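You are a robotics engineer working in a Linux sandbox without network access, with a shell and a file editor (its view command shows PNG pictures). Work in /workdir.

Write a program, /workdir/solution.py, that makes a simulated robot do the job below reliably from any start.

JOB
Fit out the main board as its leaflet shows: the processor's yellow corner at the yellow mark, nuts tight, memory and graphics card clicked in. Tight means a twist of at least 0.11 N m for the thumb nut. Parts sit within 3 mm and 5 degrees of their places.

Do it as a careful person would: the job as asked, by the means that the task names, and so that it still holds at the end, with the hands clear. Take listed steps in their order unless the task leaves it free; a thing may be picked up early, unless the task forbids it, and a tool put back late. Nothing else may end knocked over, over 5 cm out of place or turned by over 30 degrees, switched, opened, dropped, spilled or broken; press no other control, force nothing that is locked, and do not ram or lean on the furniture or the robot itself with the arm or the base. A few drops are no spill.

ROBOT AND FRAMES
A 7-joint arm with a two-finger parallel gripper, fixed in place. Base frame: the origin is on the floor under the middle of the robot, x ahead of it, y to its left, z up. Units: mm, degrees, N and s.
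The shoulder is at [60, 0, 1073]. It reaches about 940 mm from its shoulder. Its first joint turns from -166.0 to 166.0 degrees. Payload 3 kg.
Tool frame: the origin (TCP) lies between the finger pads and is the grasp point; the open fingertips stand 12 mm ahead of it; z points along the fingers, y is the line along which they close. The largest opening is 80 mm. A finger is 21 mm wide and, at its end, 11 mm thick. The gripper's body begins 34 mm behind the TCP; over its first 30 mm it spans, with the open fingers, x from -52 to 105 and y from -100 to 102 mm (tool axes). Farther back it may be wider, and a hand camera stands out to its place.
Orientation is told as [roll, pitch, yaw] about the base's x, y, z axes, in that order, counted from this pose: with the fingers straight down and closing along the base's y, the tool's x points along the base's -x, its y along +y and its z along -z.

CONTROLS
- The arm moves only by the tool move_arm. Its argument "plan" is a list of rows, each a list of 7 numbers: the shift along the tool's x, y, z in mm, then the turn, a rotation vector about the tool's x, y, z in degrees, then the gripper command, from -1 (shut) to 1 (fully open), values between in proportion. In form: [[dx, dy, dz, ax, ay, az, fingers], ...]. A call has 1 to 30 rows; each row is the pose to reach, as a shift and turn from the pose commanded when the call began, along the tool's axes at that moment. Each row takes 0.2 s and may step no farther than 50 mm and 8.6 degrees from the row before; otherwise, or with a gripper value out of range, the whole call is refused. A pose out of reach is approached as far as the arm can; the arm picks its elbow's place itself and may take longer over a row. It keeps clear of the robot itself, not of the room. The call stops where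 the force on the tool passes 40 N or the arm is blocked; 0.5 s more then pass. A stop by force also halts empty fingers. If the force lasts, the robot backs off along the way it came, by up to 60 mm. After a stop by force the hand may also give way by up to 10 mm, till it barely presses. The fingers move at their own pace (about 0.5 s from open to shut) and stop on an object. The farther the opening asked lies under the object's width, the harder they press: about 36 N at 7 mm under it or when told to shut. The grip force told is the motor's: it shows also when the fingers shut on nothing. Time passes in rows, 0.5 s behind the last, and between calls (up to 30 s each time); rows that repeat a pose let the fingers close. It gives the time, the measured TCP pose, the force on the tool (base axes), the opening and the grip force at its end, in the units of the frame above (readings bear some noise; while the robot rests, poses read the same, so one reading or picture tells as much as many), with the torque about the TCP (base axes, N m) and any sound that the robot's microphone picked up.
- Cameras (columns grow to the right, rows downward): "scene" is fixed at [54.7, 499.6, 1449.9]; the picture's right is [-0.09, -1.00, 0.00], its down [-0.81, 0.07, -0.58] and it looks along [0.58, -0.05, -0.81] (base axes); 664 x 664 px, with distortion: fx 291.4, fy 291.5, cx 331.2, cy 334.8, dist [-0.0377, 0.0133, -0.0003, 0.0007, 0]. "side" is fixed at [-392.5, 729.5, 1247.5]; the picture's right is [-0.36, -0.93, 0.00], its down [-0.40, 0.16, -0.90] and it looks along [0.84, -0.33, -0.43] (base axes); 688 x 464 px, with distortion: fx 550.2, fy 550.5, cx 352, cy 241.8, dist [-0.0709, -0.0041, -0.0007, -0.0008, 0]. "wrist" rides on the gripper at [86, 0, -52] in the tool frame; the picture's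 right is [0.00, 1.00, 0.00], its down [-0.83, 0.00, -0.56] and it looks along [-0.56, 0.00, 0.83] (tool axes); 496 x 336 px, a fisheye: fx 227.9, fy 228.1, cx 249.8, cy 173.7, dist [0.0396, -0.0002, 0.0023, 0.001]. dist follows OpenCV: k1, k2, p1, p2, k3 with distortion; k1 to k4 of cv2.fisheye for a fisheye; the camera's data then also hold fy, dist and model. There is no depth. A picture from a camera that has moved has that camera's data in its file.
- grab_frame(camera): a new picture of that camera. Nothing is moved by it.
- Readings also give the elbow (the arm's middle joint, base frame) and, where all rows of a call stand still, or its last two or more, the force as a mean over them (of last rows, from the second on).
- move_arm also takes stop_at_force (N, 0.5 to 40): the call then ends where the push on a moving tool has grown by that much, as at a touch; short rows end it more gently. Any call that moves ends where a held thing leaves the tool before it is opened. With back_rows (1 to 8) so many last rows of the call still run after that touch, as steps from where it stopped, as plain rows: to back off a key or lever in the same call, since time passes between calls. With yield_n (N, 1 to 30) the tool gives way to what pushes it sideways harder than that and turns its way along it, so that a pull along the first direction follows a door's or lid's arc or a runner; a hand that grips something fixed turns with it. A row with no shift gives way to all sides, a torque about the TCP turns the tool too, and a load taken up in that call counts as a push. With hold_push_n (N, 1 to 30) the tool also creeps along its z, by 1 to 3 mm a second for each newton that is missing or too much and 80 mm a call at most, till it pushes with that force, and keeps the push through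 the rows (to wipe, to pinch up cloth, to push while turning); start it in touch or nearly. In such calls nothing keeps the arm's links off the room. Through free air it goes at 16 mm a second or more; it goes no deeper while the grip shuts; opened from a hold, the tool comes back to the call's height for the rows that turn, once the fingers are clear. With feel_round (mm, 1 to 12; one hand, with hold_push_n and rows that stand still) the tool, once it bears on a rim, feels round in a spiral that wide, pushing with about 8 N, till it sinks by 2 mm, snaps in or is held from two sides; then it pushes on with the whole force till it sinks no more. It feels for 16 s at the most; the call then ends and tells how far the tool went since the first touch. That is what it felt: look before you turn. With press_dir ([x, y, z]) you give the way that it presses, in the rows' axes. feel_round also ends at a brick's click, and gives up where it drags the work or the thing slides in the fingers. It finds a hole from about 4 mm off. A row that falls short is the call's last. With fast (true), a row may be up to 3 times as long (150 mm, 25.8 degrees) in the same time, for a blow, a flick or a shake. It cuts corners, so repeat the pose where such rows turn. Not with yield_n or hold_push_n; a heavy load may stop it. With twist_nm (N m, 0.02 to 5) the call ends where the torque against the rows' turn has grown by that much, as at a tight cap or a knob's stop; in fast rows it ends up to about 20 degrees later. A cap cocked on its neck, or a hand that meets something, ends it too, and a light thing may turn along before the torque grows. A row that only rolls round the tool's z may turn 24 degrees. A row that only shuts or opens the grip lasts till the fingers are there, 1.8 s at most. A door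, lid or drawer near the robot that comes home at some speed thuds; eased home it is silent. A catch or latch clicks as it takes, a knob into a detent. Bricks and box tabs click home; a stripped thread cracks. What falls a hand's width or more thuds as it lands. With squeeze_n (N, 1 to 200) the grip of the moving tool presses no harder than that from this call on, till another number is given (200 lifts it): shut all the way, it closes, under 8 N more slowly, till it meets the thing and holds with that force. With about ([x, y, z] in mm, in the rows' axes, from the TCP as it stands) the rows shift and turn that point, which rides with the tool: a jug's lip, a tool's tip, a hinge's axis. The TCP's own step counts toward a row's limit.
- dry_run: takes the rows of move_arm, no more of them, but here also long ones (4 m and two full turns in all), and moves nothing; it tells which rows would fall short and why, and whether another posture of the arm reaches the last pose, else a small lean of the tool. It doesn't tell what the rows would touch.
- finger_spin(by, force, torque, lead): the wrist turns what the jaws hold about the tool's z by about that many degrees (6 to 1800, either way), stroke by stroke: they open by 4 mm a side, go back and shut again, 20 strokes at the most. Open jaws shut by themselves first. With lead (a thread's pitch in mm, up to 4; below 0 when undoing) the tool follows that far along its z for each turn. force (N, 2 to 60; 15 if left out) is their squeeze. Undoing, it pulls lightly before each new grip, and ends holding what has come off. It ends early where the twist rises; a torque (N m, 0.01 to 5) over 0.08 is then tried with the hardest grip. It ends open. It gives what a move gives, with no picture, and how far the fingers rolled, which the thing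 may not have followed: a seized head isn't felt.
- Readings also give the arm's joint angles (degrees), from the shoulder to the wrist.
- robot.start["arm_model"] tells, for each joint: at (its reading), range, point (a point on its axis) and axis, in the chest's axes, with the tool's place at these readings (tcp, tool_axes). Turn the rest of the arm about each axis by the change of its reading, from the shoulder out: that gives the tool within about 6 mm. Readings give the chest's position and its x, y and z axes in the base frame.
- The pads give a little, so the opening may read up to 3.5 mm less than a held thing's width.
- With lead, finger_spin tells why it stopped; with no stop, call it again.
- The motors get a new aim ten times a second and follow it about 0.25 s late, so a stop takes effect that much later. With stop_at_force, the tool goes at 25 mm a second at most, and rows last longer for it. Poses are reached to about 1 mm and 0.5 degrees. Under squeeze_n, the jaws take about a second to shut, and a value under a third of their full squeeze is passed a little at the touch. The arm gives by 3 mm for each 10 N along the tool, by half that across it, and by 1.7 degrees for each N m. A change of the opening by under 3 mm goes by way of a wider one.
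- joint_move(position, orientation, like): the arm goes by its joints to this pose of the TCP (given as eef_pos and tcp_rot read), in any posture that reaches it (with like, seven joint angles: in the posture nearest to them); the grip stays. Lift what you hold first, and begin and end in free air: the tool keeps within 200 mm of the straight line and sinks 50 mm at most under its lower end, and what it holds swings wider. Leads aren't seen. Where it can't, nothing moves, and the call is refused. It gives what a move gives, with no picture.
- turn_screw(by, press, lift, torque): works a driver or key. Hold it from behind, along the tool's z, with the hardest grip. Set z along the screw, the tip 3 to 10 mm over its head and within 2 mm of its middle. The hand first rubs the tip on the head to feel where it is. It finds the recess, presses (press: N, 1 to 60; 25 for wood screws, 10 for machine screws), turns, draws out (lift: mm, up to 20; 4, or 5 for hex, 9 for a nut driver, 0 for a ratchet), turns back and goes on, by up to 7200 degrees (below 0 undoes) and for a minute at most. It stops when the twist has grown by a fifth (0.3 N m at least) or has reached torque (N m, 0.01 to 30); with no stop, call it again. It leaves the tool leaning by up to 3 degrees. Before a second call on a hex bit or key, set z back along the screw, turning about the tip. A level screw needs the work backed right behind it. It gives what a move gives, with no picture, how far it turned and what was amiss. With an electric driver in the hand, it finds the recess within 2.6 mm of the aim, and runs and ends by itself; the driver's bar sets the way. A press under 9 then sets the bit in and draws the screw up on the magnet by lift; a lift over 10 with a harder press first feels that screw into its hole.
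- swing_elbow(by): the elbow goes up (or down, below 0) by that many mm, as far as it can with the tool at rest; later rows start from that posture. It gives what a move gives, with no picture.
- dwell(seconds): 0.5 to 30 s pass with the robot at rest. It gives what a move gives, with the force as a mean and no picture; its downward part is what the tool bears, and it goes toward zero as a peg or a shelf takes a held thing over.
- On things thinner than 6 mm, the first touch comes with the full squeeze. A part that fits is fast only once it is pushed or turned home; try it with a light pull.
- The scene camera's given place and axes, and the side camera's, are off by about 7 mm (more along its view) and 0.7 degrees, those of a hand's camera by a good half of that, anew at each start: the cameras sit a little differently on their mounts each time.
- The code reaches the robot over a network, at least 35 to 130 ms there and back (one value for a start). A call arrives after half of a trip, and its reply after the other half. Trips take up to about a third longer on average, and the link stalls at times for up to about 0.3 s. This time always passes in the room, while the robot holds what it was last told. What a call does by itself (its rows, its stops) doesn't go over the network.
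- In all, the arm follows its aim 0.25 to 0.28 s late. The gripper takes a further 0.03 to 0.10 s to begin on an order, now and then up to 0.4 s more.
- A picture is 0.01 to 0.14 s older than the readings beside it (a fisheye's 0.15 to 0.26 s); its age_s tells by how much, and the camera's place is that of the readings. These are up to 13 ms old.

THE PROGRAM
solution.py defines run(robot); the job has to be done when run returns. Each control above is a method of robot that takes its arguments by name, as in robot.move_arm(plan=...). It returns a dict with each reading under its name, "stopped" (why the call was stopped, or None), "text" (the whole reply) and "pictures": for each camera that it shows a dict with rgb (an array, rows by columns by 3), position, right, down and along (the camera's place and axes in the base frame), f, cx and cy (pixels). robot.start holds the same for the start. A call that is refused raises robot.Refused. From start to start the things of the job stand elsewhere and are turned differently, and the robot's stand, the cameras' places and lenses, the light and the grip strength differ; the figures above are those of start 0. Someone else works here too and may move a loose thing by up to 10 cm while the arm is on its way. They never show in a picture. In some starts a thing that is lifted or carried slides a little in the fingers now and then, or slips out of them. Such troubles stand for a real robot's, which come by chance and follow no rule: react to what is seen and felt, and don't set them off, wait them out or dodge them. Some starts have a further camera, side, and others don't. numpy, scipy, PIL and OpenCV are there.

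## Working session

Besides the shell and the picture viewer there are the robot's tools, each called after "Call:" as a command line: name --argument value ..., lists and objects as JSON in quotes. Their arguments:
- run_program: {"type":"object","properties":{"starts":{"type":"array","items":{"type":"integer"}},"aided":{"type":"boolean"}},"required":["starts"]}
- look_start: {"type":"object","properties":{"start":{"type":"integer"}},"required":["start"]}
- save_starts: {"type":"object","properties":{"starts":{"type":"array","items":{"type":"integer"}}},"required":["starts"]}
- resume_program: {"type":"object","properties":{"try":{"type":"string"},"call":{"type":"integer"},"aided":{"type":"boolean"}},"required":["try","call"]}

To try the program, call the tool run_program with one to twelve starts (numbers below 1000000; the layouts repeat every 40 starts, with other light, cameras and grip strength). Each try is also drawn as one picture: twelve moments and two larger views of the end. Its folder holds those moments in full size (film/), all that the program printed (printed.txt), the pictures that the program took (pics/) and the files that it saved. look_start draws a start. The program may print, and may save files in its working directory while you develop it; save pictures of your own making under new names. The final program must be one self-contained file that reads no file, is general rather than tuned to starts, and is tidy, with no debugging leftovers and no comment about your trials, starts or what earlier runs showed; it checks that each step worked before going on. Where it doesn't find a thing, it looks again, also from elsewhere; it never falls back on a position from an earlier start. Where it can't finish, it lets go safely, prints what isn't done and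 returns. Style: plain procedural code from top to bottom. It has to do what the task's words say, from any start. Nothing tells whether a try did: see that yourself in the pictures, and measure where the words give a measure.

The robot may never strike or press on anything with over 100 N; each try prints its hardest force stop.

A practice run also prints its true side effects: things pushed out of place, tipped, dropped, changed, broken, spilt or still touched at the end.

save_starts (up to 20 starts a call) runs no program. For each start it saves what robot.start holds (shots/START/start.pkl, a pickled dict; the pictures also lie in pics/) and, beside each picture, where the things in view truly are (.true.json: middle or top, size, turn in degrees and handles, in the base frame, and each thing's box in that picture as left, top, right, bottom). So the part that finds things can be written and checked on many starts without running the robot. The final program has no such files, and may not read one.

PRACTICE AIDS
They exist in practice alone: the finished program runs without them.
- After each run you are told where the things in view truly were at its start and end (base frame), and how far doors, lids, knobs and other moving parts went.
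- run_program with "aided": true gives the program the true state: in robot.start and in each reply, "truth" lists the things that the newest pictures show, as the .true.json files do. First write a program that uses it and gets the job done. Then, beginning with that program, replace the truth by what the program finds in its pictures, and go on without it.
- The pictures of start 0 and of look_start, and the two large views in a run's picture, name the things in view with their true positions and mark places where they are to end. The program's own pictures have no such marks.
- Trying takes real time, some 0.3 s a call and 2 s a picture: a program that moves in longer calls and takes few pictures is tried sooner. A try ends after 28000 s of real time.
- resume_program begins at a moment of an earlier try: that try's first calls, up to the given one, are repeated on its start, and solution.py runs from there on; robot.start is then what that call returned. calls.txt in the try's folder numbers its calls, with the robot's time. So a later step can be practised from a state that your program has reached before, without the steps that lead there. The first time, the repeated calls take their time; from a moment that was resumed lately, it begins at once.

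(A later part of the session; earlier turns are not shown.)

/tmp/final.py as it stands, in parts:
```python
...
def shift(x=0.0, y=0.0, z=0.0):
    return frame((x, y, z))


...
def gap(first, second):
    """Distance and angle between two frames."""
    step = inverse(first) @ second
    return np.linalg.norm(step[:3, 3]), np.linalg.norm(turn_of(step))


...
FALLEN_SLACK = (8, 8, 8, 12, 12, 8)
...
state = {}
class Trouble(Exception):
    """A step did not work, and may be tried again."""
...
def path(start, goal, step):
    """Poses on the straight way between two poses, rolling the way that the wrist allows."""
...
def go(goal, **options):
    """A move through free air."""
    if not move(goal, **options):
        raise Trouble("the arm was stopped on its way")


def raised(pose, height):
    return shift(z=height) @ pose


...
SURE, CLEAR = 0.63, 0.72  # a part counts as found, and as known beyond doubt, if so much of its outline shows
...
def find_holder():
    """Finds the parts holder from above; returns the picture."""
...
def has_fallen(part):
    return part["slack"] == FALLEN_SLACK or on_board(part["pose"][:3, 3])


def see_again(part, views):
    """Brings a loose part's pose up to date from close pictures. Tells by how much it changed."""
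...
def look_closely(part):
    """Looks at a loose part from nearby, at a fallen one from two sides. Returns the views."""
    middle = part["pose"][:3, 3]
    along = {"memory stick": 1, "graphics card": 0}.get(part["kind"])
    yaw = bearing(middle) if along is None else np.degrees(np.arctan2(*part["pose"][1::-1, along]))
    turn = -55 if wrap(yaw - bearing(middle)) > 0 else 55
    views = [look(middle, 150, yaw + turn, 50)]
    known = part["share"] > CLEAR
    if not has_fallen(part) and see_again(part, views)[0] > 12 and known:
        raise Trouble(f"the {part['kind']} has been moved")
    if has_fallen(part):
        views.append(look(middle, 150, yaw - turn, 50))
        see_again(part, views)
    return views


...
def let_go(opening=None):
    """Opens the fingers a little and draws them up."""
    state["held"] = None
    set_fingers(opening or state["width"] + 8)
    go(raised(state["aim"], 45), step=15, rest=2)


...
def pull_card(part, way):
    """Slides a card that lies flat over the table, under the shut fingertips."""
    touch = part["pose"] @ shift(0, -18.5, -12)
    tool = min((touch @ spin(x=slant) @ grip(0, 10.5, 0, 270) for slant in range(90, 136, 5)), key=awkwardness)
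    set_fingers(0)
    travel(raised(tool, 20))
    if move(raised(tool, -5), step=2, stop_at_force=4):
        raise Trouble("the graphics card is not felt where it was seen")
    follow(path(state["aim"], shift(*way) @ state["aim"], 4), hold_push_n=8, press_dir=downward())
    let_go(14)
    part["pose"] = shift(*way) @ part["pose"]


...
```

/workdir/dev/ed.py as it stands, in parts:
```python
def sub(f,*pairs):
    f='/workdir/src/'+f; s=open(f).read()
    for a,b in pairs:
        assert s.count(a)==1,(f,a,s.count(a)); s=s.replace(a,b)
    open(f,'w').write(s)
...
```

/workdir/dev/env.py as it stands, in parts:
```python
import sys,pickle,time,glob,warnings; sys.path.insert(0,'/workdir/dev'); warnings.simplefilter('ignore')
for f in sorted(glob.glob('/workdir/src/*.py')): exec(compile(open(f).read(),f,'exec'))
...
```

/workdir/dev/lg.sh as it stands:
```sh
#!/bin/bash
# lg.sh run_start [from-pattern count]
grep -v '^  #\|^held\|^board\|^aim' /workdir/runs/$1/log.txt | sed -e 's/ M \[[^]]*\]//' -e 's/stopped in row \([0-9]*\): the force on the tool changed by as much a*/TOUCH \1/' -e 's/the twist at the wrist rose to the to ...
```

Call:
run_program --starts '[43,47,81,118,158]'

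```text
start 43: the program ran to its end; ended at 1038 s after 382 calls; force stops 0; side effects: none; picture: runs/031_start43/film.png
truly, at the start (base frame, mm): main board middle [525.0, 453.0, 765.0], turned 113.0 degrees; processor middle [228.0, 525.0, 760.0], turned -45.0 degrees; water block middle [322.0, 605.0, 766.0], turned -87.0 degrees; thumb nut middle [164.0, 779.0, 753.0], turned -48.0 degrees; thumb nut middle [76.0, 667.0, 753.0], turned -36.0 degrees; thumb nut middle [150.0, 549.0, 762.0], turned -167.0 degrees; thumb nut middle [186.0, 556.0, 762.0], turned -45.0 degrees; memory stick middle [198.0, 719.0, 769.0], turned -45.0 degrees; memory stick middle [233.0, 684.0, 769.0], turned -45.0 degrees; graphics card middle [353.0, 737.0, 805.0], turned -45.0 degrees
truly, at the end (base frame, mm): main board middle [525.0, 453.0, 765.0], turned 113.0 degrees; processor middle [228.0, 526.0, 760.0], turned -45.0 degrees; water block middle [327.0, 611.0, 766.0], turned -96.0 degrees; thumb nut middle [164.0, 779.0, 753.0], turned -48.0 degrees; thumb nut middle [76.0, 667.0, 753.0], turned -36.0 degrees; thumb nut middle [149.0, 549.0, 762.0], turned -167.0 degrees; thumb nut middle [186.0, 557.0, 762.0], turned -45.0 degrees; memory stick middle [520.0, 526.0, 791.0], turned 114.0 degrees; memory stick middle [574.0, 399.0, 790.0], turned 113.0 degrees; graphics card middle [353.0, 737.0, 805.0], turned -45.0 degrees
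END real 989 cpu 340 {'grab_frame': (93, 121), 'move_arm': (289, 451)} fitted 2

start 47: the program ran to its end; ended at 550 s after 224 calls; force stops 0; side effects: none; picture: runs/031_start47/film.png
truly, at the start (base frame, mm): main board middle [666.0, 351.0, 765.0], turned -72.0 degrees; processor middle [417.0, 462.0, 760.0], turned -41.0 degrees; water block middle [525.0, 535.0, 762.0], turned 136.0 degrees; thumb nut middle [215.0, 570.0, 753.0], turned -94.0 degrees; thumb nut middle [242.0, 646.0, 753.0], turned -27.0 degrees; thumb nut middle [328.0, 540.0, 762.0], turned -176.0 degrees; thumb nut middle [379.0, 531.0, 762.0], turned -119.0 degrees; memory stick middle [374.0, 653.0, 769.0], turned -41.0 degrees; memory stick middle [411.0, 620.0, 769.0], turned -41.0 degrees; graphics card middle [528.0, 681.0, 805.0], turned -41.0 degrees; keycap middle [697.0, 127.0, 746.0], turned -50.0 degrees; keycap middle [736.0, 166.0, 746.0], turned -39.0 degrees; keycap middle [734.0, 91.0, 746.0], turned -42.0 degrees
truly, at the end (base frame, mm): main board middle [666.0, 351.0, 765.0], turned -72.0 degrees; processor middle [417.0, 462.0, 760.0], turned -41.0 degrees; water block middle [525.0, 535.0, 762.0], turned 136.0 degrees; thumb nut middle [215.0, 570.0, 753.0], turned -94.0 degrees; thumb nut middle [242.0, 646.0, 753.0], turned -27.0 degrees; thumb nut middle [328.0, 540.0, 762.0], turned -176.0 degrees; thumb nut middle [379.0, 531.0, 762.0], turned -119.0 degrees; memory stick middle [492.0, 494.0, 785.0], turned -41.0 degrees; memory stick middle [622.0, 409.0, 790.0], turned -72.0 degrees; graphics card middle [528.0, 681.0, 805.0], turned -41.0 degrees; parts holder middle [451.0, 592.0, 759.0], turned -41.0 degrees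; leaflet middle [770.0, 723.0, 873.0], turned -50.0 degrees; glue stick middle [467.0, 841.0, 788.0], turned -45.0 degrees; keycap middle [775.0, 205.0, 746.0], turned -50.0 degrees; keycap middle [814.0, 244.0, 746.0], turned -39.0 degrees; keycap middle [736.0, 166.0, 746.0], turned -39.0 degrees
EXC ine 1770, in take
    pick_up(kind, place)
    ~~~~~~~^^^^^^^^^^^^^
  File "solution.py", line 1330, in pick_up
    views = look_closely(part)
  File "solution.py", line 1302, in look_closely
    raise Trouble(f"the {part['kind']} has been moved")
<run_path>.Trouble: the memory stick has been moved

END real 568 cpu 190 {'grab_frame': (64, 87), 'move_arm': (160, 225)} fitted 1

start 81: the program ran to its end; ended at 2119 s after 604 calls; force stops 0; side effects: none; picture: runs/031_start81/film.png
truly, at the start (base frame, mm): main board middle [525.0, 299.0, 765.0], turned -58.0 degrees; processor middle [306.0, 414.0, 760.0], turned -46.0 degrees; water block middle [383.0, 448.0, 762.0], turned 44.0 degrees; thumb nut middle [55.0, 562.0, 753.0], turned 110.0 degrees; thumb nut middle [92.0, 538.0, 753.0], turned -68.0 degrees; thumb nut middle [238.0, 374.0, 753.0], turned -33.0 degrees; thumb nut middle [212.0, 401.0, 753.0], turned 25.0 degrees; memory stick middle [281.0, 607.0, 769.0], turned -46.0 degrees; memory stick middle [315.0, 572.0, 769.0], turned -46.0 degrees; graphics card middle [362.0, 563.0, 789.0], turned 47.0 degrees; parts holder middle [352.0, 540.0, 759.0], turned -46.0 degrees
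truly, at the end (base frame, mm): main board middle [523.0, 298.0, 765.0], turned -58.0 degrees; processor middle [503.0, 285.0, 773.0], turned -58.0 degrees; water block middle [503.0, 285.0, 787.0], turned -58.0 degrees; thumb nut middle [557.0, 273.0, 794.0], turned -25.0 degrees; thumb nut middle [515.0, 339.0, 794.0], turned -144.0 degrees; thumb nut middle [449.0, 298.0, 794.0], turned -157.0 degrees; thumb nut middle [490.0, 232.0, 794.0], turned 124.0 degrees; memory stick middle [539.0, 227.0, 790.0], turned -58.0 degrees; memory stick middle [466.0, 344.0, 790.0], turned -58.0 degrees; graphics card middle [597.0, 332.0, 826.0], turned -58.0 degrees; parts holder middle [351.0, 541.0, 759.0], turned -47.0 degrees
END real 1687 cpu 346 {'grab_frame': (144, 160), 'move_arm': (440, 564), 'finger_spin': (20, 522)} fitted 9

start 118: the program ran to its end; ended at 2333 s after 642 calls; force stops 1, the hardest at 40 N; side effects: none; picture: runs/031_start118/film.png
truly, at the start (base frame, mm): main board middle [457.0, 367.0, 765.0], turned -127.0 degrees; processor middle [248.0, 506.0, 760.0], turned -48.0 degrees; water block middle [369.0, 617.0, 764.0], turned -107.0 degrees; thumb nut middle [93.0, 661.0, 753.0], turned 164.0 degrees; thumb nut middle [159.0, 593.0, 762.0], turned -48.0 degrees; thumb nut middle [124.0, 562.0, 748.0], turned -47.0 degrees; thumb nut middle [207.0, 539.0, 762.0], turned -48.0 degrees; memory stick middle [228.0, 701.0, 769.0], turned -48.0 degrees; memory stick middle [261.0, 664.0, 769.0], turned -48.0 degrees; graphics card middle [483.0, 762.0, 758.0], turned -56.0 degrees
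truly, at the end (base frame, mm): main board middle [454.0, 368.0, 765.0], turned -127.0 degrees; processor middle [435.0, 382.0, 773.0], turned -127.0 degrees; water block middle [435.0, 382.0, 787.0], turned -127.0 degrees; thumb nut middle [381.0, 375.0, 794.0], turned -81.0 degrees; thumb nut middle [443.0, 327.0, 794.0], turned -95.0 degrees; thumb nut middle [490.0, 389.0, 794.0], turned -34.0 degrees; thumb nut middle [428.0, 437.0, 794.0], turned -101.0 degrees; memory stick middle [394.0, 327.0, 790.0], turned -127.0 degrees; memory stick middle [477.0, 437.0, 790.0], turned -127.0 degrees; graphics card middle [512.0, 310.0, 826.0], turned -127.0 degrees
END real 1753 cpu 375 {'grab_frame': (127, 158), 'move_arm': (495, 635), 'finger_spin': (20, 506)} fitted 9

start 158: the program ran to its end; ended at 2079 s after 593 calls; force stops 0; side effects: none; picture: runs/031_start158/film.png
truly, at the start (base frame, mm): main board middle [457.0, 367.0, 765.0], turned -127.0 degrees; processor middle [248.0, 506.0, 760.0], turned -48.0 degrees; water block middle [369.0, 617.0, 764.0], turned -107.0 degrees; thumb nut middle [93.0, 661.0, 753.0], turned 164.0 degrees; thumb nut middle [159.0, 593.0, 762.0], turned -48.0 degrees; thumb nut middle [124.0, 562.0, 748.0], turned -47.0 degrees; thumb nut middle [207.0, 539.0, 762.0], turned -48.0 degrees; memory stick middle [228.0, 701.0, 769.0], turned -48.0 degrees; memory stick middle [261.0, 664.0, 769.0], turned -48.0 degrees; graphics card middle [483.0, 762.0, 758.0], turned -56.0 degrees; keycap middle [591.0, 163.0, 746.0], turned -50.0 degrees; keycap middle [628.0, 126.0, 746.0], turned -42.0 degrees; keycap middle [630.0, 202.0, 746.0], turned -39.0 degrees; keycap middle [667.0, 165.0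, 746.0], turned -45.0 degrees
truly, at the end (base frame, mm): main board middle [456.0, 366.0, 765.0], turned -127.0 degrees; processor middle [437.0, 381.0, 773.0], turned -127.0 degrees; water block middle [436.0, 381.0, 787.0], turned -127.0 degrees; thumb nut middle [382.0, 374.0, 794.0], turned -1.0 degrees; thumb nut middle [444.0, 326.0, 794.0], turned -94.0 degrees; thumb nut middle [491.0, 388.0, 794.0], turned 73.0 degrees; thumb nut middle [429.0, 436.0, 794.0], turned -109.0 degrees; memory stick middle [395.0, 326.0, 790.0], turned -127.0 degrees; memory stick middle [478.0, 436.0, 790.0], turned -127.0 degrees; graphics card middle [513.0, 309.0, 826.0], turned -127.0 degrees; keycap middle [591.0, 163.0, 746.0], turned -50.0 degrees; keycap middle [628.0, 126.0, 746.0], turned -42.0 degrees; keycap middle [630.0, 202.0, 746.0], turned -39.0 degrees; keycap middle [667.0, 165.0, 746.0], turned -45.0 degrees
END real 1540 cpu 293 {'grab_frame': (119, 155), 'move_arm': (455, 564), 'finger_spin': (19, 467)} fitted 9
```

```bash
cd /workdir; dev/lg.sh 031_start47 | cut -c1-170 | tail -32; echo; dev/lg.sh 031_start43 | sed -n '/===== again/,$p' | cut -c1-170
```

```text
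TROUBLE the memory stick has been moved
 t 516.5 F [0.06, -0.31, -0.18] w 79.9 0.1 |  
holder (450.53 593.17 748.98 | yaw -40.98 tilt 0.00) 0.48
survey 
   graphics card (528.18 681.32 804.80 | yaw -41.12 tilt 0.54) 0.86 
   memory stick (492.81 488.90 769.51 | yaw -44.82 tilt 0.00) 0.79
see memory stick (480.43 499.14 769.49 | yaw -29.10 tilt 0.01) [0.23, 0.57] 
TROUBLE the memory stick has been moved
 t 549.9 F [0.42, -0.13, 0.12] w 79.9 0.1 |  
Traceback (most recent call last):
  File "solution.py", line 1952, in run
    try: trial(robot)
         ~~~~~^^^^^^^
  File "solution.py", line 1994, in trial
    persist(install, *STEPS[1])
    ~~~~~~~^^^^^^^^^^^^^^^^^^^^
  File "solution.py", line 1865, in persist
    raise last
  File "solution.py", line 1860, in persist
    return action(*arguments)
  File "solution.py", line 1820, in install
    take(kind, place)
    ~~~~^^^^^^^^^^^^^
  File "solution.py", line 1770, in take
    pick_up(kind, place)
    ~~~~~~~^^^^^^^^^^^^^
  File "solution.py", line 1330, in pick_up
    views = look_closely(part)
  File "solution.py", line 1302, in look_closely
    raise Trouble(f"the {part['kind']} has been moved")
<run_path>.Trouble: the memory stick has been moved
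END real 568 cpu 190 {'grab_frame': (64, 87), 'move_arm': (160, 225)} fitted 1

===== again
see memory stick (238.02 617.93 752.36 | yaw -28.31 tilt 89.31) [0.62, 0.6] fallen
grasp memory stick 201 (-9.40 -20.00 0.00 | -69.28 69.28 -69.28) w 41 53 tool (228.44 600.39 761.79 | yaw 61.69 tilt 0.70)
see memory stick (238.08 617.85 752.35 | yaw -28.33 tilt 89.49) [0.61, 0.59] fallen
shut t 206.9 F [-0.29, -0.09, 0.97] w 40.0 21.6 |  
WRONG WAY (-77.50 -6.00 18.50 | 0.00 90.00 -0.00)
touch down (-0.48 1.03 -0.73 | -0.29 -0.23 -0.28) t 217.3 F [-0.4, -0.2, -0.1] w 40.0 22.1 | TOUCH 9 
see memory stick (210.12 706.54 763.57 | yaw -45.45 tilt 123.22) [0.54, 0.52] fallen
grasp memory stick 131 (-4.90 0.00 -8.43 | -42.89 42.89 -82.39) w 29 41 tool (207.03 709.63 772.28 | yaw 44.54 tilt 1.80)
see memory stick (210.13 706.77 763.45 | yaw -45.38 tilt 123.35) [0.56, 0.54] fallen
scoop t 258.5 F [0.7, -0.71, 0.85] w 7.0 3.3 |  
shut t 259.5 F [1.8, -1.36, 0.29] w 7.0 3.1 |  
topple (109.49 -40.00 19.26 | 0.00 160.00 -0.00)
touch down (0.16 -1.02 -0.78 | -0.10 0.22 0.02) t 270.6 F [-0.1, 0.4, -0.2] w 7.0 3.4 | TOUCH 9 
see memory stick (324.34 546.94 755.15 | yaw -67.23 tilt 95.94) [np.float64(0.08), 0.58] fallen
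grasp memory stick 153 (-9.40 0.00 0.00 | -69.28 69.28 -69.28) w 41 53 tool (324.75 546.06 764.50 | yaw 22.75 tilt 5.94)
see memory stick (324.40 546.70 754.98 | yaw -67.02 tilt 96.45) [0.59, 0.57] fallen
TROUBLE the hand met something on its way to the memory stick
 t 301.3 F [-0.3, -1.4, 1.1] w 53.0 0.0 | TOUCH 8 
holder (271.43 653.43 748.99 | yaw -44.95 tilt 0.00) 0.5
survey 
   graphics card (354.06 736.68 805.44 | yaw -45.18 tilt 0.67) 0.86 
   memory stick (324.96 546.56 752.75 | yaw -66.31 tilt 96.12) 0.77
see memory stick (324.15 547.07 754.96 | yaw -66.70 tilt 95.94) [0.64, 0.62] fallen
grasp memory stick 163 (-9.40 20.00 -0.00 | -69.28 69.28 -69.28) w 41 53 tool (342.92 554.09 764.28 | yaw 23.29 tilt 5.95)
see memory stick (324.18 546.98 755.01 | yaw -66.77 tilt 95.82) [0.65, 0.63] fallen
TROUBLE the hand met something on its way to the memory stick
 t 357.1 F [1.5, -0.7, 2.4] w 52.8 0.2 | TOUCH 8 
holder (271.42 653.38 748.99 | yaw -45.21 tilt 0.00) 0.49
survey 
   graphics card (353.98 736.78 805.34 | yaw -45.38 tilt 0.59) 0.87 
   memory stick (323.78 547.59 757.15 | yaw -66.24 tilt 97.07) 0.78
see memory stick (324.24 547.63 755.11 | yaw -66.30 tilt 95.80) [0.63, 0.61] fallen
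grasp memory stick 171 (-11.24 -17.51 0.00 | -63.18 78.03 -78.03) w 41 53 tool (308.74 539.58 766.41 | yaw 23.66 tilt 13.67)
see memory stick (324.19 547.23 754.96 | yaw -66.40 tilt 96.98) [0.58, 0.56] fallen
TROUBLE the hand met something on its way to the memory stick
 t 413.8 F [-0.2, 0.3, -0.4] w 52.7 0.0 | TOUCH 10 
   adrift (-2.98 1.44 -2.10 | 0.18 -0.11 -0.34) {}
holder (271.74 652.72 748.98 | yaw -45.17 tilt 0.00) 0.48
survey 
   graphics card (354.05 736.01 805.36 | yaw -45.41 tilt 0.67) 0.88 
   memory stick (324.69 546.49 753.65 | yaw -66.05 tilt 95.92) 0.79
see memory stick (324.41 547.77 755.14 | yaw -66.42 tilt 96.08) [0.62, 0.59] fallen
grasp memory stick 160 (-11.24 -2.49 0.00 | -74.54 60.36 -60.36) w 41 53 tool (322.68 545.71 766.33 | yaw 23.53 tilt 13.06)
see memory stick (324.46 547.64 755.01 | yaw -66.23 tilt 95.75) [0.61, 0.59] fallen
TROUBLE the hand met something on its way to the memory stick
 t 472.9 F [0.6, 0.1, 0.4] w 52.7 0.0 | TOUCH 8 
holder (271.61 652.95 748.98 | yaw -45.16 tilt 0.00) 0.49
survey 
   graphics card (354.03 736.57 805.23 | yaw -45.36 tilt 0.56) 0.86 
   memory stick (325.28 546.37 753.03 | yaw -66.82 tilt 95.57) 0.77
see memory stick (324.97 547.20 755.03 | yaw -67.21 tilt 95.49) [0.64, 0.62] fallen
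grasp memory stick 215 (-9.40 20.00 -0.00 | -69.28 69.28 -69.28) w 41 47 tool (343.79 554.13 764.31 | yaw 22.77 tilt 5.50)
see memory stick (324.95 547.10 754.95 | yaw -67.11 tilt 95.37) [0.64, 0.62] fallen
TROUBLE the hand met something on its way to the memory stick
 t 531.2 F [-0.3, -1.3, 0.8] w 46.8 0.2 | TOUCH 7 
holder (271.56 652.71 748.98 | yaw -45.20 tilt 0.00) 0.5
survey 
   graphics card (354.29 736.30 805.25 | yaw -45.44 tilt 0.56) 0.87 
   memory stick (325.10 546.73 754.12 | yaw -66.49 tilt 95.54) 0.78
see memory stick (324.80 547.80 755.06 | yaw -66.64 tilt 95.69) [0.62, 0.6] fallen
grasp memory stick 226 (-11.24 -17.51 0.00 | -63.18 78.03 -78.03) w 41 47 tool (309.18 539.84 766.26 | yaw 23.36 tilt 13.31)
see memory stick (324.73 547.64 755.03 | yaw -66.68 tilt 95.85) [0.63, 0.61] fallen
shut t 597.5 F [0.04, -0.18, 0.1] w 40.2 21.8 |  
lean stick (-64.00 -6.00 18.50 | -0.00 90.00 0.00)
touch down (-0.07 0.61 -1.95 | -0.08 -0.08 0.04) t 608.3 F [-1.3, -0.1, 0.1] w 40.2 21.5 | TOUCH 8 
see memory stick (218.10 699.34 759.56 | yaw -44.61 tilt 45.67) [np.float64(0.33), np.float64(0.53)] fallen
grasp memory stick 73 (-2.70 0.00 7.61 | -100.18 100.18 -42.52) w 27 39 tool (220.59 696.80 766.80 | yaw 45.39 tilt 0.64)
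see memory stick (218.08 699.51 759.79 | yaw -45.18 tilt 48.48) [np.float64(0.56), np.float64(0.54)] fallen
scoop t 644.7 F [-0.67, 0.24, 2.17] w 25.8 2.9 |  
scoop t 646.4 F [-0.51, 0.34, 2.24] w 21.1 1.4 |  
   STOP scoop/move/follow/<genexpr>/send stopped in row 4: the held thing left the tool; the commanded pose is now the measured one None t 647.6 [0.3, 0.5, 0.7] [220.7, 6
scoop t 647.6 F [0.3, 0.5, 0.7] w 6.8 16.2 | stopped in row 4: the held thing left the tool; the commande 
shut t 648.6 F [0.12, 0.3, 0.69] w 6.7 15.8 |  
touch down (-0.33 0.07 -10.92 | 0.10 -0.10 -0.00) t 659.4 F [0.4, -0.3, 0.2] w 6.7 15.9 | TOUCH 8 
anew (0.68 0.31 12.49 | -127.61 126.91 0.05) 0.31
shut t 664.1 F [0.22, -0.35, 0.66] w 6.6 16.8 |  
slid? 0.37 0.53
slid? 0.53 0.54
slid? 0.52 0.54
down (0.40 -0.14 1.53 | -0.14 -0.46 -0.11) t 686.1 F [0.1, 0.1, 0.7] w 6.6 16.1 | TOUCH 14 
   adrift (1.33 -0.04 -10.27 | 0.20 -0.40 0.20) {'hold_push_n': 15, 'press_dir': [-0.01745240643728351, 0.010470189212803665, 0.9997928728728747]}
press t 688.4 F [-4.49, -4.11, 9.15] w 6.7 16.0 |  
   adrift (-0.17 -0.23 -3.30 | -0.00 0.20 0.10) {'hold_push_n': 22, 'press_dir': [-0.024432178152653153, 0.006979176320422389, 0.9996771277610612]}
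press t 690.6 F [-7.3, -7.38, 19.41] w 6.7 16.3 |  
   adrift (-0.04 0.09 -0.10 | 0.00 0.10 -0.00) {'hold_push_n': 28, 'press_dir': [-0.020942419883356957, 0.006979729192211804, 0.9997563195248295]}
press t 692.8 F [-9.41, -9.94, 26.98] w 6.7 16.4 |  
   adrift (-0.00 0.00 0.10 | 0.00 0.10 -0.10) {'hold_push_n': 2, 'press_dir': [-0.01919744239968967, 0.006979973736312992, 0.9997913473180047]}
TROUBLE the memory stick did not click in
 t 694.0 F [-2.47, -1.91, 6.39] w 6.6 15.9 |  
   STOP look/travel/follow/<genexpr>/send stopped in row 1: the held thing left the tool; the commanded pose is now the measured one None t 702.5 [-0.9, -0.2, -0.5] [516.
TROUBLE the arm was stopped on its way
 t 702.5 F [0.68, 0.23, 0.06] w 0.0 17.3 | stopped in row 1: the held thing left the tool; the commande 
holder (270.78 653.89 748.97 | yaw -45.11 tilt 0.00) 0.56
survey 
   graphics card (354.43 736.36 805.16 | yaw -45.37 tilt 0.61) 0.86 
   memory stick (525.81 435.00 782.36 | yaw -43.94 tilt 64.26) 0.72
see memory stick (526.03 433.86 783.42 | yaw -43.78 tilt 55.42) [np.float64(0.66), np.float64(0.64)] fallen
grasp memory stick 90 (-5.73 0.00 8.58 | -92.10 92.10 -51.05) w 30 42 tool (529.05 431.50 793.00 | yaw 46.32 tilt 3.47)
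see memory stick (525.10 435.12 785.25 | yaw -43.88 tilt 63.43) [0.68, 0.66] fallen
grasp memory stick 124 (-7.51 0.00 8.66 | -87.95 87.95 -54.96) w 31 43 tool (528.56 432.39 795.83 | yaw 46.14 tilt 2.37)
see memory stick (525.07 435.15 785.24 | yaw -43.90 tilt 63.50) [0.69, 0.67] fallen
scoop t 783.4 F [0.25, -0.34, 2.12] w 26.3 3.7 |  
scoop t 785.0 F [-0.42, -0.98, 1.98] w 21.6 4.7 |  
scoop t 787.2 F [0.3, -0.74, 2.45] w 18.4 4.6 |  
scoop t 789.3 F [-0.34, 0.28, 0.96] w 17.0 4.0 |  
scoop t 791.0 F [-0.2, 0.4, 0.71] w 14.7 2.3 |  
   STOP scoop/move/follow/<genexpr>/send stopped in row 5: the held thing left the tool; the commanded pose is now the measured one None t 792.5 [-0.2, 0.0, -0.5] [528.8,
scoop t 792.5 F [0.52, -0.53, 0.55] w 0.0 0.1 | stopped in row 5: the held thing left the tool; the commande 
shut t 793.5 F [-0.13, -0.13, 0.31] w 0.0 0.2 |  
TROUBLE the fingers missed the memory stick
 t 793.5 F [-0.13, -0.13, 0.31] w 0.0 0.2 |  
holder (270.45 654.14 748.97 | yaw -45.14 tilt 0.00) 0.57
survey 
   graphics card (354.12 736.62 805.19 | yaw -45.34 tilt 0.64) 0.86 
   memory stick (523.77 436.71 772.62 | yaw -44.54 tilt 87.96) 0.80
see memory stick (518.09 440.82 779.47 | yaw -47.00 tilt 90.18) [np.float64(0.21), 0.75] fallen
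grasp memory stick 170 (-3.00 20.00 -0.00 | -69.28 69.28 -69.28) w 41 53 tool (532.80 454.52 781.65 | yaw 42.99 tilt 2.34)
see memory stick (518.08 440.74 779.49 | yaw -46.95 tilt 90.15) [0.75, 0.73] fallen
TROUBLE the hand met something on its way to the memory stick
 t 857.7 F [-0.3, 0.3, 0.5] w 52.8 0.1 | TOUCH 10 
holder (270.61 653.89 748.97 | yaw -45.18 tilt 0.00) 0.57
survey 
   graphics card (354.29 736.39 805.28 | yaw -45.22 tilt 0.62) 0.86 
   memory stick (518.47 439.70 778.83 | yaw -46.96 tilt 88.76) 0.79
see memory stick (518.05 440.88 779.56 | yaw -47.03 tilt 90.19) [0.76, 0.74] fallen
grasp memory stick 176 (-11.24 2.49 0.00 | -63.18 78.03 -78.03) w 41 53 tool (520.23 442.86 790.69 | yaw 42.96 tilt 14.30)
see memory stick (518.14 440.93 779.54 | yaw -47.00 tilt 90.23) [0.77, 0.75] fallen
shut t 926.4 F [-0.1, -0.04, 0.02] w 40.4 21.7 |  
lean stick (-64.00 -6.00 18.50 | 0.00 90.00 -0.00)
touch down (0.06 -1.01 -1.57 | -0.17 -0.13 -0.31) t 938.6 F [0.2, 0.9, 0.7] w 40.4 22.3 | TOUCH 8 
see memory stick (216.85 699.49 761.52 | yaw -45.04 tilt 53.58) [np.float64(0.56), np.float64(0.53)] fallen
grasp memory stick 70 (-4.11 0.00 8.21 | -96.18 96.18 -46.91) w 29 41 tool (219.80 696.55 769.70 | yaw 44.96 tilt 1.58)
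see memory stick (217.51 699.07 759.89 | yaw -45.25 tilt 48.52) [np.float64(0.55), np.float64(0.53)] fallen
scoop t 978.2 F [-0.34, -0.66, 1.99] w 29.1 4.0 |  
scoop t 980.3 F [-0.4, -0.48, 3.88] w 25.0 4.8 |  
scoop t 982.5 F [-0.74, 0.2, 3.7] w 21.4 4.4 |  
scoop t 984.6 F [-0.26, -0.01, 1.94] w 19.9 2.9 |  
scoop t 986.2 F [-0.78, 0.1, 1.94] w 15.5 3.4 |  
   STOP scoop/move/follow/<genexpr>/send stopped in row 5: the held thing left the tool; the commanded pose is now the measured one None t 988.0 [0.6, -0.3, -0.6] [219.7,
scoop t 988.0 F [-0.04, 0.47, 0.14] w 6.7 12.7 | stopped in row 5: the held thing left the tool; the commande 
shut t 989.0 F [0.22, -0.13, -0.56] w 6.7 13.3 |  
touch down (0.86 -0.15 -22.43 | 0.20 0.10 -0.18) t 995.6 F [0.5, -0.7, -0.8] w 6.7 12.3 | TOUCH 5 
anew (4.76 -0.07 12.52 | -127.82 126.72 -0.03) 0.38
shut t 1004.8 F [0.0, -0.15, 0.94] w 6.4 16.1 |  
slid? 0.48 0.57
slid? 0.48 0.59
down (0.08 -0.17 -0.90 | -0.19 0.12 -0.02) t 1020.9 F [0.4, -0.3, 1.2] w 6.4 16.5 | TOUCH 15 
   adrift (0.87 0.75 -11.09 | -0.40 -0.40 -0.30) {'hold_push_n': 15, 'press_dir': [-0.0034906514152237326, -0.005235931932136121, 0.9999801999887294]}
press t 1023.1 F [-3.62, -3.24, 8.5] w 6.4 22.2 |  
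   heard snap t 1025.3
   adrift (0.95 -0.13 -4.90 | 0.10 0.40 -0.00) {'hold_push_n': 22, 'press_dir': [-0.01047178411624579, 0.001745232668436617, 0.9999436463623115]}
press t 1025.3 F [-8.33, -8.17, 18.57] w 6.4 22.0 |  {'heard': 'snap'}
   adrift (0.00 0.00 0.00 | -0.00 0.10 -0.00) {'hold_push_n': 2, 'press_dir': [-0.003490651415223732, -0.0, 0.9999939076577904]}
fitted? memory stick (0.13 -0.02 -0.27 | 0.38 0.02 0.21) 0.88
END real 989 cpu 340 {'grab_frame': (93, 121), 'move_arm': (289, 451)} fitted 2
```

```bash
cd /workdir; grep -n -B8 -A8 "STOP.*force\|STOP.*block" runs/031_start118/log.txt | cut -c1-220 | head -70; for s in 118 158; do dev/lg.sh 031_start$s | sed -n '/===== graphics/,$p' | grep -v adrift| cut -c1-170; done
```

```text
384-  #107 t=2059
385-see graphics card (397.86 692.89 758.39 | yaw -101.46 tilt 89.65) [0.62, 0.6] fallen
386-  #108 t=2070
387-holder (219.27 563.62 748.96 | yaw -49.33 tilt 0.00) 0.66
388-raise card (13.16 174.91 -9.34 | 0.33 -0.37 -6.74) -43.74820982273125
389-pull (396.36 692.10 788.88 | yaw -146.08 tilt 0.50) -18.562964007665983 [-15.86 -13.62   0.  ]
390-   adrift (-2.67 -0.43 -0.23 | -0.20 -0.30 -0.10) {'hold_push_n': 8, 'press_dir': [-0.00523596383141958, -0.0034906035662378137, 0.9999801999887296]}
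391-pulled (-18.17 3.81 -0.20 | 0.35 0.25 0.23) t 2083.9 F [2.4, 3.7, 8.7] M [-0.03, 0.01, 0.0] w 0.2 21.0 |  
392:   STOP raise_card/pull_card/let_go/set_fingers/send stopped in row 1: the force on the tool passed its limit at 40 N (the readings are from after the stop); the commanded pose is now the measured one 1, the hardest 
393-  #109 t=2094
394-  #110 t=2103
395-see graphics card (388.18 686.12 758.48 | yaw 158.78 tilt 90.46) [0.62, 0.59] fallen
396-  #111 t=2114
397-holder (218.41 563.22 748.96 | yaw -49.68 tilt 0.00) 0.66
398-raise card (14.10 163.66 -8.61 | -0.47 -0.27 -2.70) -47.174459598656846
399-pull (387.10 685.47 788.99 | yaw -142.38 tilt 0.54) -26.251310712573854 [-7.37 -6.25  0.  ]
400-   adrift (-1.53 0.40 -0.10 | -0.10 -0.30 -0.00) {'hold_push_n': 8, 'press_dir': [0.00523596383141958, -0.0017453044413689104, 0.9999847691815927]}
===== graphics card
see graphics card (484.45 761.94 758.72 | yaw 82.63 tilt 90.10) [0.74, 0.72] fallen
holder (297.99 631.41 748.99 | yaw -47.92 tilt 0.00) 0.67
raise card (21.46 181.12 -8.69 | -0.09 0.09 -8.40) 76.53793388331277
drag holder [-50.04 -45.18  -0.  ] 30 20
dragged t 1716.7 F [1.54, 0.61, 0.73] w 29.7 26.1 |  
pull (475.97 756.22 793.09 | yaw -146.32 tilt 34.90) -4.564889130259189 [-71.14 -62.28  -0.  ]
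pulled (-75.01 13.78 -52.13 | 0.20 0.30 0.43) t 1737.5 F [2.5, 2.3, 7.8] w 0.0 20.0 |  
see graphics card (426.52 714.93 758.02 | yaw 159.72 tilt 90.96) [np.float64(0.22), np.float64(0.65)] fallen
holder (248.16 587.03 748.98 | yaw -48.43 tilt 0.00) 0.7
raise card (19.40 172.92 -8.70 | -0.98 -0.57 -4.35) 5.3426782928637975
drag holder [-3.31 -2.94 -0.  ] 30 20
dragged t 1786.9 F [1.45, 0.99, -0.06] w 29.8 25.9 |  
pull (423.76 713.26 790.22 | yaw -142.78 tilt 9.06) -12.802996756701532 [-17.46 -15.49   0.  ]
pulled (-20.30 1.25 -3.60 | 0.11 0.36 0.02) t 1803.2 F [1.9, 2.4, 8.3] w 0.0 20.7 |  
see graphics card (415.62 706.51 758.31 | yaw 165.73 tilt 90.41) [0.67, 0.65] fallen
holder (244.77 585.04 748.98 | yaw -48.66 tilt 0.00) 0.72
raise card (20.36 163.19 -8.84 | -0.41 -0.29 -1.76) -7.76887125048986
drag holder [-26.13 -22.99  -0.  ] 30 20
dragged t 1852.0 F [0.52, -0.25, 0.33] w 29.9 25.7 |  
grasp graphics card 0 (84.00 -21.04 61.69 | -58.86 -58.86 -75.34) w 2 14 tool (516.73 681.24 779.35 | yaw -140.42 tilt 13.60)
see graphics card (415.09 706.37 758.42 | yaw -95.87 tilt 89.54) [0.68, 0.66] fallen
pinched (19.60 162.93 -9.71 | 19.95 -0.76 -1.58) t 1878.4 F [-0.03, 0.06, 0.16] w 1.4 5.5 |  
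over [-10, -13, -16, -21, -27, -34, -58, -110, -154, -192, -223] [41, 45, 48, 51, 54, 56, 50, 32, 15, -1, -17]
   STOP raise_card/lean_card/follow/<genexpr>/send stopped in row 6: the held thing left the tool; the commanded pose is now the measured one None t 1885.6 [-0.2, 1.3, 0.
tipped t 1885.6 F [-0.2, 1.3, 0.5] w 0.0 0.0 | stopped in row 6: the held thing left the tool; the commande 
TROUBLE the graphics card did not tip up
 t 1888.4 F [-0.2, -0.18, 0.13] w 14.4 0.0 |  
holder (219.04 563.68 748.97 | yaw -49.39 tilt 0.00) 0.64
survey 
   graphics card (398.16 692.88 758.44 | yaw 118.06 tilt 91.29) 0.69
see graphics card (397.86 692.89 758.39 | yaw -101.46 tilt 89.65) [0.62, 0.6] fallen
holder (219.27 563.62 748.96 | yaw -49.33 tilt 0.00) 0.66
raise card (13.16 174.91 -9.34 | 0.33 -0.37 -6.74) -43.74820982273125
pull (396.36 692.10 788.88 | yaw -146.08 tilt 0.50) -18.562964007665983 [-15.86 -13.62   0.  ]
pulled (-18.17 3.81 -0.20 | 0.35 0.25 0.23) t 2083.9 F [2.4, 3.7, 8.7] w 0.2 21.0 |  
   STOP raise_card/pull_card/let_go/set_fingers/send stopped in row 1: the force on the tool passed its limit at 40 N (the readings are from after the stop); the commande
see graphics card (388.18 686.12 758.48 | yaw 158.78 tilt 90.46) [0.62, 0.59] fallen
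holder (218.41 563.22 748.96 | yaw -49.68 tilt 0.00) 0.66
raise card (14.10 163.66 -8.61 | -0.47 -0.27 -2.70) -47.174459598656846
pull (387.10 685.47 788.99 | yaw -142.38 tilt 0.54) -26.251310712573854 [-7.37 -6.25  0.  ]
pulled (-7.50 0.24 0.05 | 0.28 0.46 -0.08) t 2126.9 F [0.9, 1.0, 6.9] w 0.0 20.3 |  
see graphics card (385.76 684.69 758.21 | yaw 163.29 tilt 90.39) [0.62, 0.6] fallen
holder (218.34 562.82 748.96 | yaw -49.75 tilt 0.00) 0.63
raise card (14.54 161.20 -8.94 | -0.39 -0.26 -0.88) -47.23800522338106
drag holder [-28.09 -23.77  -0.  ] 30 20
dragged t 2174.3 F [1.0, -0.08, -0.06] w 29.6 25.5 |  
grasp graphics card 0 (84.00 -21.04 61.69 | -58.86 -58.86 -75.34) w 2 14 tool (486.79 659.05 779.21 | yaw -140.63 tilt 13.61)
see graphics card (384.96 684.37 758.59 | yaw -163.85 tilt 90.13) [0.64, 0.62] fallen
pinched (14.31 162.97 -8.69 | 19.36 -0.46 -0.81) t 2199.4 F [0.0, -0.07, 0.02] w 1.4 5.9 |  
over [-43, -46, -49, -53, -59, -66, -90, -142, -185, -224, -255] [34, 38, 42, 45, 48, 51, 46, 28, 13, -3, -19]
tipped t 2209.4 F [0.1, 0.7, -1.3] w 1.4 6.2 |  
see graphics card (316.94 628.38 798.06 | yaw -50.14 tilt 26.21) [0.85, 0.26] fallen
grasp graphics card 35 (8.00 0.00 30.00 | 180.00 -0.00 0.00) w 37 49 tool (311.87 613.78 824.99 | yaw 129.86 tilt 26.21)
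see graphics card (317.11 628.42 798.31 | yaw -49.94 tilt 26.17) [0.75, 0.73] fallen
shut t 2254.0 F [-0.71, -0.44, -0.11] w 37.0 25.7 |  
slid? 0.71 0.74
down (-0.53 0.15 7.29 | -0.11 0.19 -0.02) t 2268.6 F [0.6, -1.3, -3.6] w 37.0 25.6 | TOUCH 8 
lean (-0.55 0.07 7.29 | -0.01 0.19 -0.12) t 2270.6 F [0.92, -0.88, 4.07] w 37.0 25.8 |  
down (0.03 0.64 1.55 | 0.05 -0.02 -0.00) t 2289.4 F [-0.1, 0.0, -4.3] w 37.0 25.6 | TOUCH 13 
   heard snap t 2291.6
press t 2291.6 F [-2.11, -5.07, 10.0] w 37.0 25.6 |  {'heard': 'snap'}
press t 2293.8 F [-4.65, -6.88, 17.56] w 37.0 25.8 |  
fitted? graphics card (0.28 0.56 -0.04 | -0.35 -0.27 0.02) 0.83
holder (189.04 540.59 748.95 | yaw -50.05 tilt 0.00) 0.68
drag holder [107.4  93.6  -0. ] 30 20
dragged t 2325.4 F [-1.04, -0.07, 1.07] w 29.7 26.4 |  
END real 1753 cpu 375 {'grab_frame': (127, 158), 'move_arm': (495, 635), 'finger_spin': (20, 506)} fitted 9
===== graphics card
see graphics card (484.33 761.72 759.56 | yaw 104.56 tilt 90.59) [0.7, np.float64(0.27)] fallen
holder (295.95 632.47 748.98 | yaw -48.27 tilt 0.00) 0.73
raise card (22.40 181.70 -7.46 | -0.57 0.24 -8.22) 77.43320972578177
drag holder [-50.54 -45.09  -0.  ] 30 20
dragged t 1454.3 F [0.3, 0.11, 0.63] w 29.6 38.6 |  
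pull (476.12 756.13 794.02 | yaw -146.49 tilt 34.41) -4.127382584154475 [-72.81 -61.74  -0.  ]
pulled (-77.36 11.77 -51.57 | 0.02 0.49 0.06) t 1474.8 F [2.7, 1.0, 7.2] w 0.0 30.7 |  
see graphics card (423.40 716.23 759.27 | yaw 122.02 tilt 91.15) [np.float64(0.17), 0.58] fallen
holder (247.74 586.49 748.97 | yaw -48.90 tilt 0.00) 0.77
raise card (17.50 172.09 -7.29 | -1.15 0.18 -0.20) 10.725856063733191
drag holder [-8.02 -6.99 -0.  ] 30 20
dragged t 1526.7 F [0.0, -0.59, 0.6] w 29.8 39.0 |  
pull (421.12 714.12 791.48 | yaw -139.10 tilt 8.85) -14.64661626291388 [-21.65 -18.88   0.  ]
pulled (-24.90 -0.19 -2.58 | -0.08 0.05 -0.03) t 1543.3 F [3.1, 1.5, 9.6] w 0.0 31.0 |  
see graphics card (408.01 704.16 760.79 | yaw 130.62 tilt 92.21) [np.float64(0.38), 0.57] fallen
holder (238.89 579.05 748.97 | yaw -49.22 tilt 0.00) 0.75
raise card (16.71 163.91 -4.92 | -2.21 0.03 1.22) -4.64051721313059
drag holder [-25.81 -22.27  -0.  ] 30 20
dragged t 1597.1 F [0.14, -0.95, 0.3] w 29.6 39.2 |  
grasp graphics card 0 (84.00 -21.04 61.69 | -58.86 -58.86 -75.34) w 2 14 tool (510.64 683.51 779.35 | yaw -138.00 tilt 11.79)
see graphics card (408.64 704.48 759.49 | yaw -107.17 tilt 89.86) [0.64, 0.62] fallen
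pinched (17.68 165.84 -8.18 | 19.64 -0.01 1.26) t 1628.5 F [-0.09, 0.11, 0.28] w 1.6 5.4 |  
over [-10, -14, -17, -21, -27, -34, -59, -111, -156, -196, -227] [41, 45, 48, 51, 54, 56, 50, 31, 15, -1, -17]
tipped t 1638.6 F [0.2, 1.3, -1.4] w 1.5 5.5 |  
see graphics card (339.22 636.70 776.24 | yaw -49.15 tilt 70.65) [np.float64(0.02), np.float64(0.14)] fallen
TROUBLE the graphics card is no longer where it was seen
 t 1658.7 F [-0.01, 0.19, 0.16] w 13.3 0.1 |  
holder (212.69 556.89 748.96 | yaw -49.78 tilt 0.00) 0.67
survey 
   graphics card (410.39 698.74 758.53 | yaw 103.21 tilt 90.67) 0.77
see graphics card (411.17 700.05 759.72 | yaw 28.47 tilt 89.95) [0.6, 0.58] fallen
holder (212.58 557.29 748.95 | yaw -49.74 tilt 0.00) 0.63
raise card (18.99 198.63 -7.77 | 0.05 0.27 -0.40) -18.56138472751218
grasp graphics card 0 (84.00 -21.04 61.69 | -58.86 -58.86 -75.34) w 2 14 tool (512.41 675.03 780.43 | yaw -140.14 tilt 14.06)
see graphics card (410.10 699.39 759.51 | yaw -127.11 tilt 89.98) [0.65, 0.63] fallen
pinched (18.73 163.00 -7.98 | 19.52 -0.13 -0.35) t 1798.0 F [-0.01, -0.18, -0.04] w 1.5 5.0 |  
over [-17, -20, -23, -27, -33, -40, -65, -117, -161, -200, -231] [40, 43, 47, 50, 53, 55, 49, 31, 15, -1, -17]
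tipped t 1805.8 F [-0.1, -0.8, 0.5] w 0.1 30.2 | TOUCH 8 
TROUBLE the graphics card did not tip up
 t 1808.6 F [-0.16, -0.14, -0.13] w 14.1 0.1 |  
holder (212.92 556.94 748.94 | yaw -49.75 tilt 0.00) 0.66
survey 
   graphics card (406.04 691.95 759.15 | yaw 101.85 tilt 90.44) 0.78
see graphics card (405.61 692.42 760.89 | yaw 126.13 tilt 92.08) [0.53, 0.53] fallen
holder (212.95 556.92 748.94 | yaw -49.73 tilt 0.00) 0.65
raise card (20.68 188.75 -4.89 | -2.07 0.14 -0.54) -21.892210029816436
drag holder [-7.06 -5.98 -0.  ] 30 20
dragged t 1929.7 F [0.25, -0.36, 0.27] w 29.5 39.0 |  
grasp graphics card 0 (84.00 -21.04 61.69 | -58.86 -58.86 -75.34) w 2 14 tool (507.32 667.66 779.50 | yaw -140.28 tilt 11.93)
see graphics card (406.13 692.66 759.59 | yaw -25.98 tilt 89.92) [0.59, 0.57] fallen
pinched (20.80 164.90 -7.96 | 19.58 -0.04 -0.46) t 1958.5 F [0.14, -0.29, 0.15] w 1.4 4.9 |  
over [-25, -28, -31, -36, -42, -49, -73, -125, -169, -208, -239] [38, 41, 45, 48, 51, 53, 48, 30, 14, -2, -18]
tipped t 1968.6 F [1.8, -1.0, -1.2] w 1.3 5.1 |  
see graphics card (344.41 639.99 799.07 | yaw -50.03 tilt 14.64) [0.74, 0.72] fallen
grasp graphics card 29 (8.00 0.00 30.00 | 180.00 -0.00 0.00) w 37 49 tool (343.81 628.90 828.07 | yaw 129.97 tilt 14.64)
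see graphics card (344.37 639.78 799.14 | yaw -50.25 tilt 14.67) [0.62, 0.19] fallen
shut t 2015.2 F [0.32, 0.37, 0.29] w 37.1 39.4 |  
slid? 0.44 0.7
down (-0.17 -0.02 1.17 | 0.15 -0.02 -0.03) t 2029.1 F [0.5, -0.6, -2.1] w 37.1 39.3 | TOUCH 14 
   heard snap t 2031.3
press t 2031.3 F [0.75, -1.31, 9.27] w 37.1 39.6 |  {'heard': 'snap'}
press t 2033.6 F [-1.76, -3.61, 17.69] w 37.1 38.6 |  
fitted? graphics card (-0.61 0.25 -0.16 | -0.06 -0.22 -0.11) 0.79
holder (206.19 551.89 748.93 | yaw -50.02 tilt 0.00) 0.66
drag holder [91.4 82.4 -0. ] 30 20
dragged t 2071.0 F [-0.47, -0.98, -1.37] w 29.6 38.7 |  
END real 1540 cpu 293 {'grab_frame': (119, 155), 'move_arm': (455, 564), 'finger_spin': (19, 467)} fitted 9
```

```bash
cd /workdir; grep "STOP raise_card/pull" runs/031_start118/log.txt; cat > /tmp/e.py <<'E'
import sys; sys.path.insert(0,'/workdir/dev')
from ed import sub
sub('67_card.py',
('''    let_go(14)
    part["pose"] = shift(*way) @ part["pose"]''','''    go(raised(state["aim"], 45), step=5, rest=2)
    part["pose"] = shift(*way) @ part["pose"]'''))
sub('60_handle.py',
('''    known = part["share"] > CLEAR
    if not has_fallen(part) and see_again(part, views)[0] > 12 and known:
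        raise Trouble(f"the {part['kind']} has been moved")
''','''    known, holder = part["share"] > CLEAR, state["holder"]
    if not has_fallen(part) and see_again(part, views)[0] > 12 and known:
        find_holder()
        if gap(holder, state["holder"])[0] > 5:
            raise Trouble("the parts holder has been moved")
        middle, part["slack"] = part["pose"][:3, 3], FALLEN_SLACK
'''))
E
python3 /tmp/e.py
cat dev/strip.py; python3 dev/strip.py /tmp/final.py; awk 'length>120{print FILENAME": "FNR": "length}' /tmp/final.py; grep -c "has been moved" runs/0{28,29,30,31}_*/log.txt | grep -v ":0"
```

```text
   STOP raise_card/pull_card/let_go/set_fingers/send stopped in row 1: the force on the tool passed its limit at 40 N (the readings are from after the stop); the commanded pose is now the measured one 1, the hardest at 40 N t 2085.3 [0.0, -0.7, 0.6] [383.5, 678.7, 789.0]
"""final build: src without debug()/brief() statements"""
import ast, glob, re, sys
parts = [open(f).read().strip("\n") for f in sorted(glob.glob('/workdir/src/*.py'))]
text = "\n\n\n".join(parts) + "\n"
tree = ast.parse(text); drop = set()
for n in ast.walk(tree):
    if isinstance(n, ast.Expr) and isinstance(n.value, ast.Call) and getattr(n.value.func, 'id', '') in ('debug', 'brief'):
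        drop |= set(range(n.lineno, n.end_lineno + 1))
text = "".join(l for i, l in enumerate(text.splitlines(True), 1) if i not in drop)
text = re.sub(r"\n{4,}", "\n\n\n", text)
out = sys.argv[1] if len(sys.argv) > 1 else '/workdir/solution.py'
open(out, 'w').write(text)
# unused names, undefined names, long lines
import builtins
tree = ast.parse(text)
top = {n.name for n in tree.body if isinstance(n, (ast.FunctionDef, ast.ClassDef))}
for n in tree.body:
    if isinstance(n, ast.Assign): top |= {x.id for t in n.targets for x in ast.walk(t) if isinstance(x, ast.Name)}
    if isinstance(n, (ast.Import, ast.ImportFrom)): top |= {a.asname or a.name for a in n.names}
loads = [x.id for x in ast.walk(tree) if isinstance(x, ast.Name) and isinstance(x.ctx, ast.Load)]
print("unused top:", sorted(top - set(loads) - {"run"}))
for f in tree.body:
    if isinstance(f, ast.FunctionDef):
        st = {x.id for x in ast.walk(f) if isinstance(x, ast.Name) and isinstance(x.ctx, ast.Store)} | {a.arg for x in ast.walk(f) if isinstance(x, ast.arguments) for a in x.args + [x.vararg, x.kwarg] if a}
        st |= {x.name for x in ast.walk(f) if isinstance(x, (ast.FunctionDef, ast.ExceptHandler)) and x is not f and x.name}
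        ld = {x.id for x in ast.walk(f) if isinstance(x, ast.Name) and isinstance(x.ctx, ast.Load)}
        if st - ld - {"_"}: print("unused in", f.name, st - ld - {"_"})
        if ld - st - top - set(dir(builtins)): print("undefined in", f.name, ld - st - top - set(dir(builtins)))
        if (st & top): print("shadows in", f.name, st & top)
print("lines", text.count("\n"), "longest", max(map(len, text.split("\n"))), "over 120:", sum(len(l) > 120 for l in text.split("\n")))
unused top: []
lines 1857 longest 129 over 120: 22
/tmp/final.py: 367: 121
/tmp/final.py: 434: 123
/tmp/final.py: 472: 121
/tmp/final.py: 486: 123
/tmp/final.py: 496: 122
/tmp/final.py: 501: 126
/tmp/final.py: 523: 122
/tmp/final.py: 534: 122
/tmp/final.py: 586: 123
/tmp/final.py: 1004: 123
/tmp/final.py: 1085: 123
/tmp/final.py: 1125: 125
/tmp/final.py: 1127: 122
/tmp/final.py: 1153: 126
/tmp/final.py: 1431: 122
/tmp/final.py: 1512: 122
/tmp/final.py: 1535: 121
/tmp/final.py: 1541: 127
/tmp/final.py: 1574: 125
/tmp/final.py: 1597: 129
/tmp/final.py: 1709: 122
/tmp/final.py: 1761: 126
runs/030_start67/log.txt:1
runs/031_start47/log.txt:10
```

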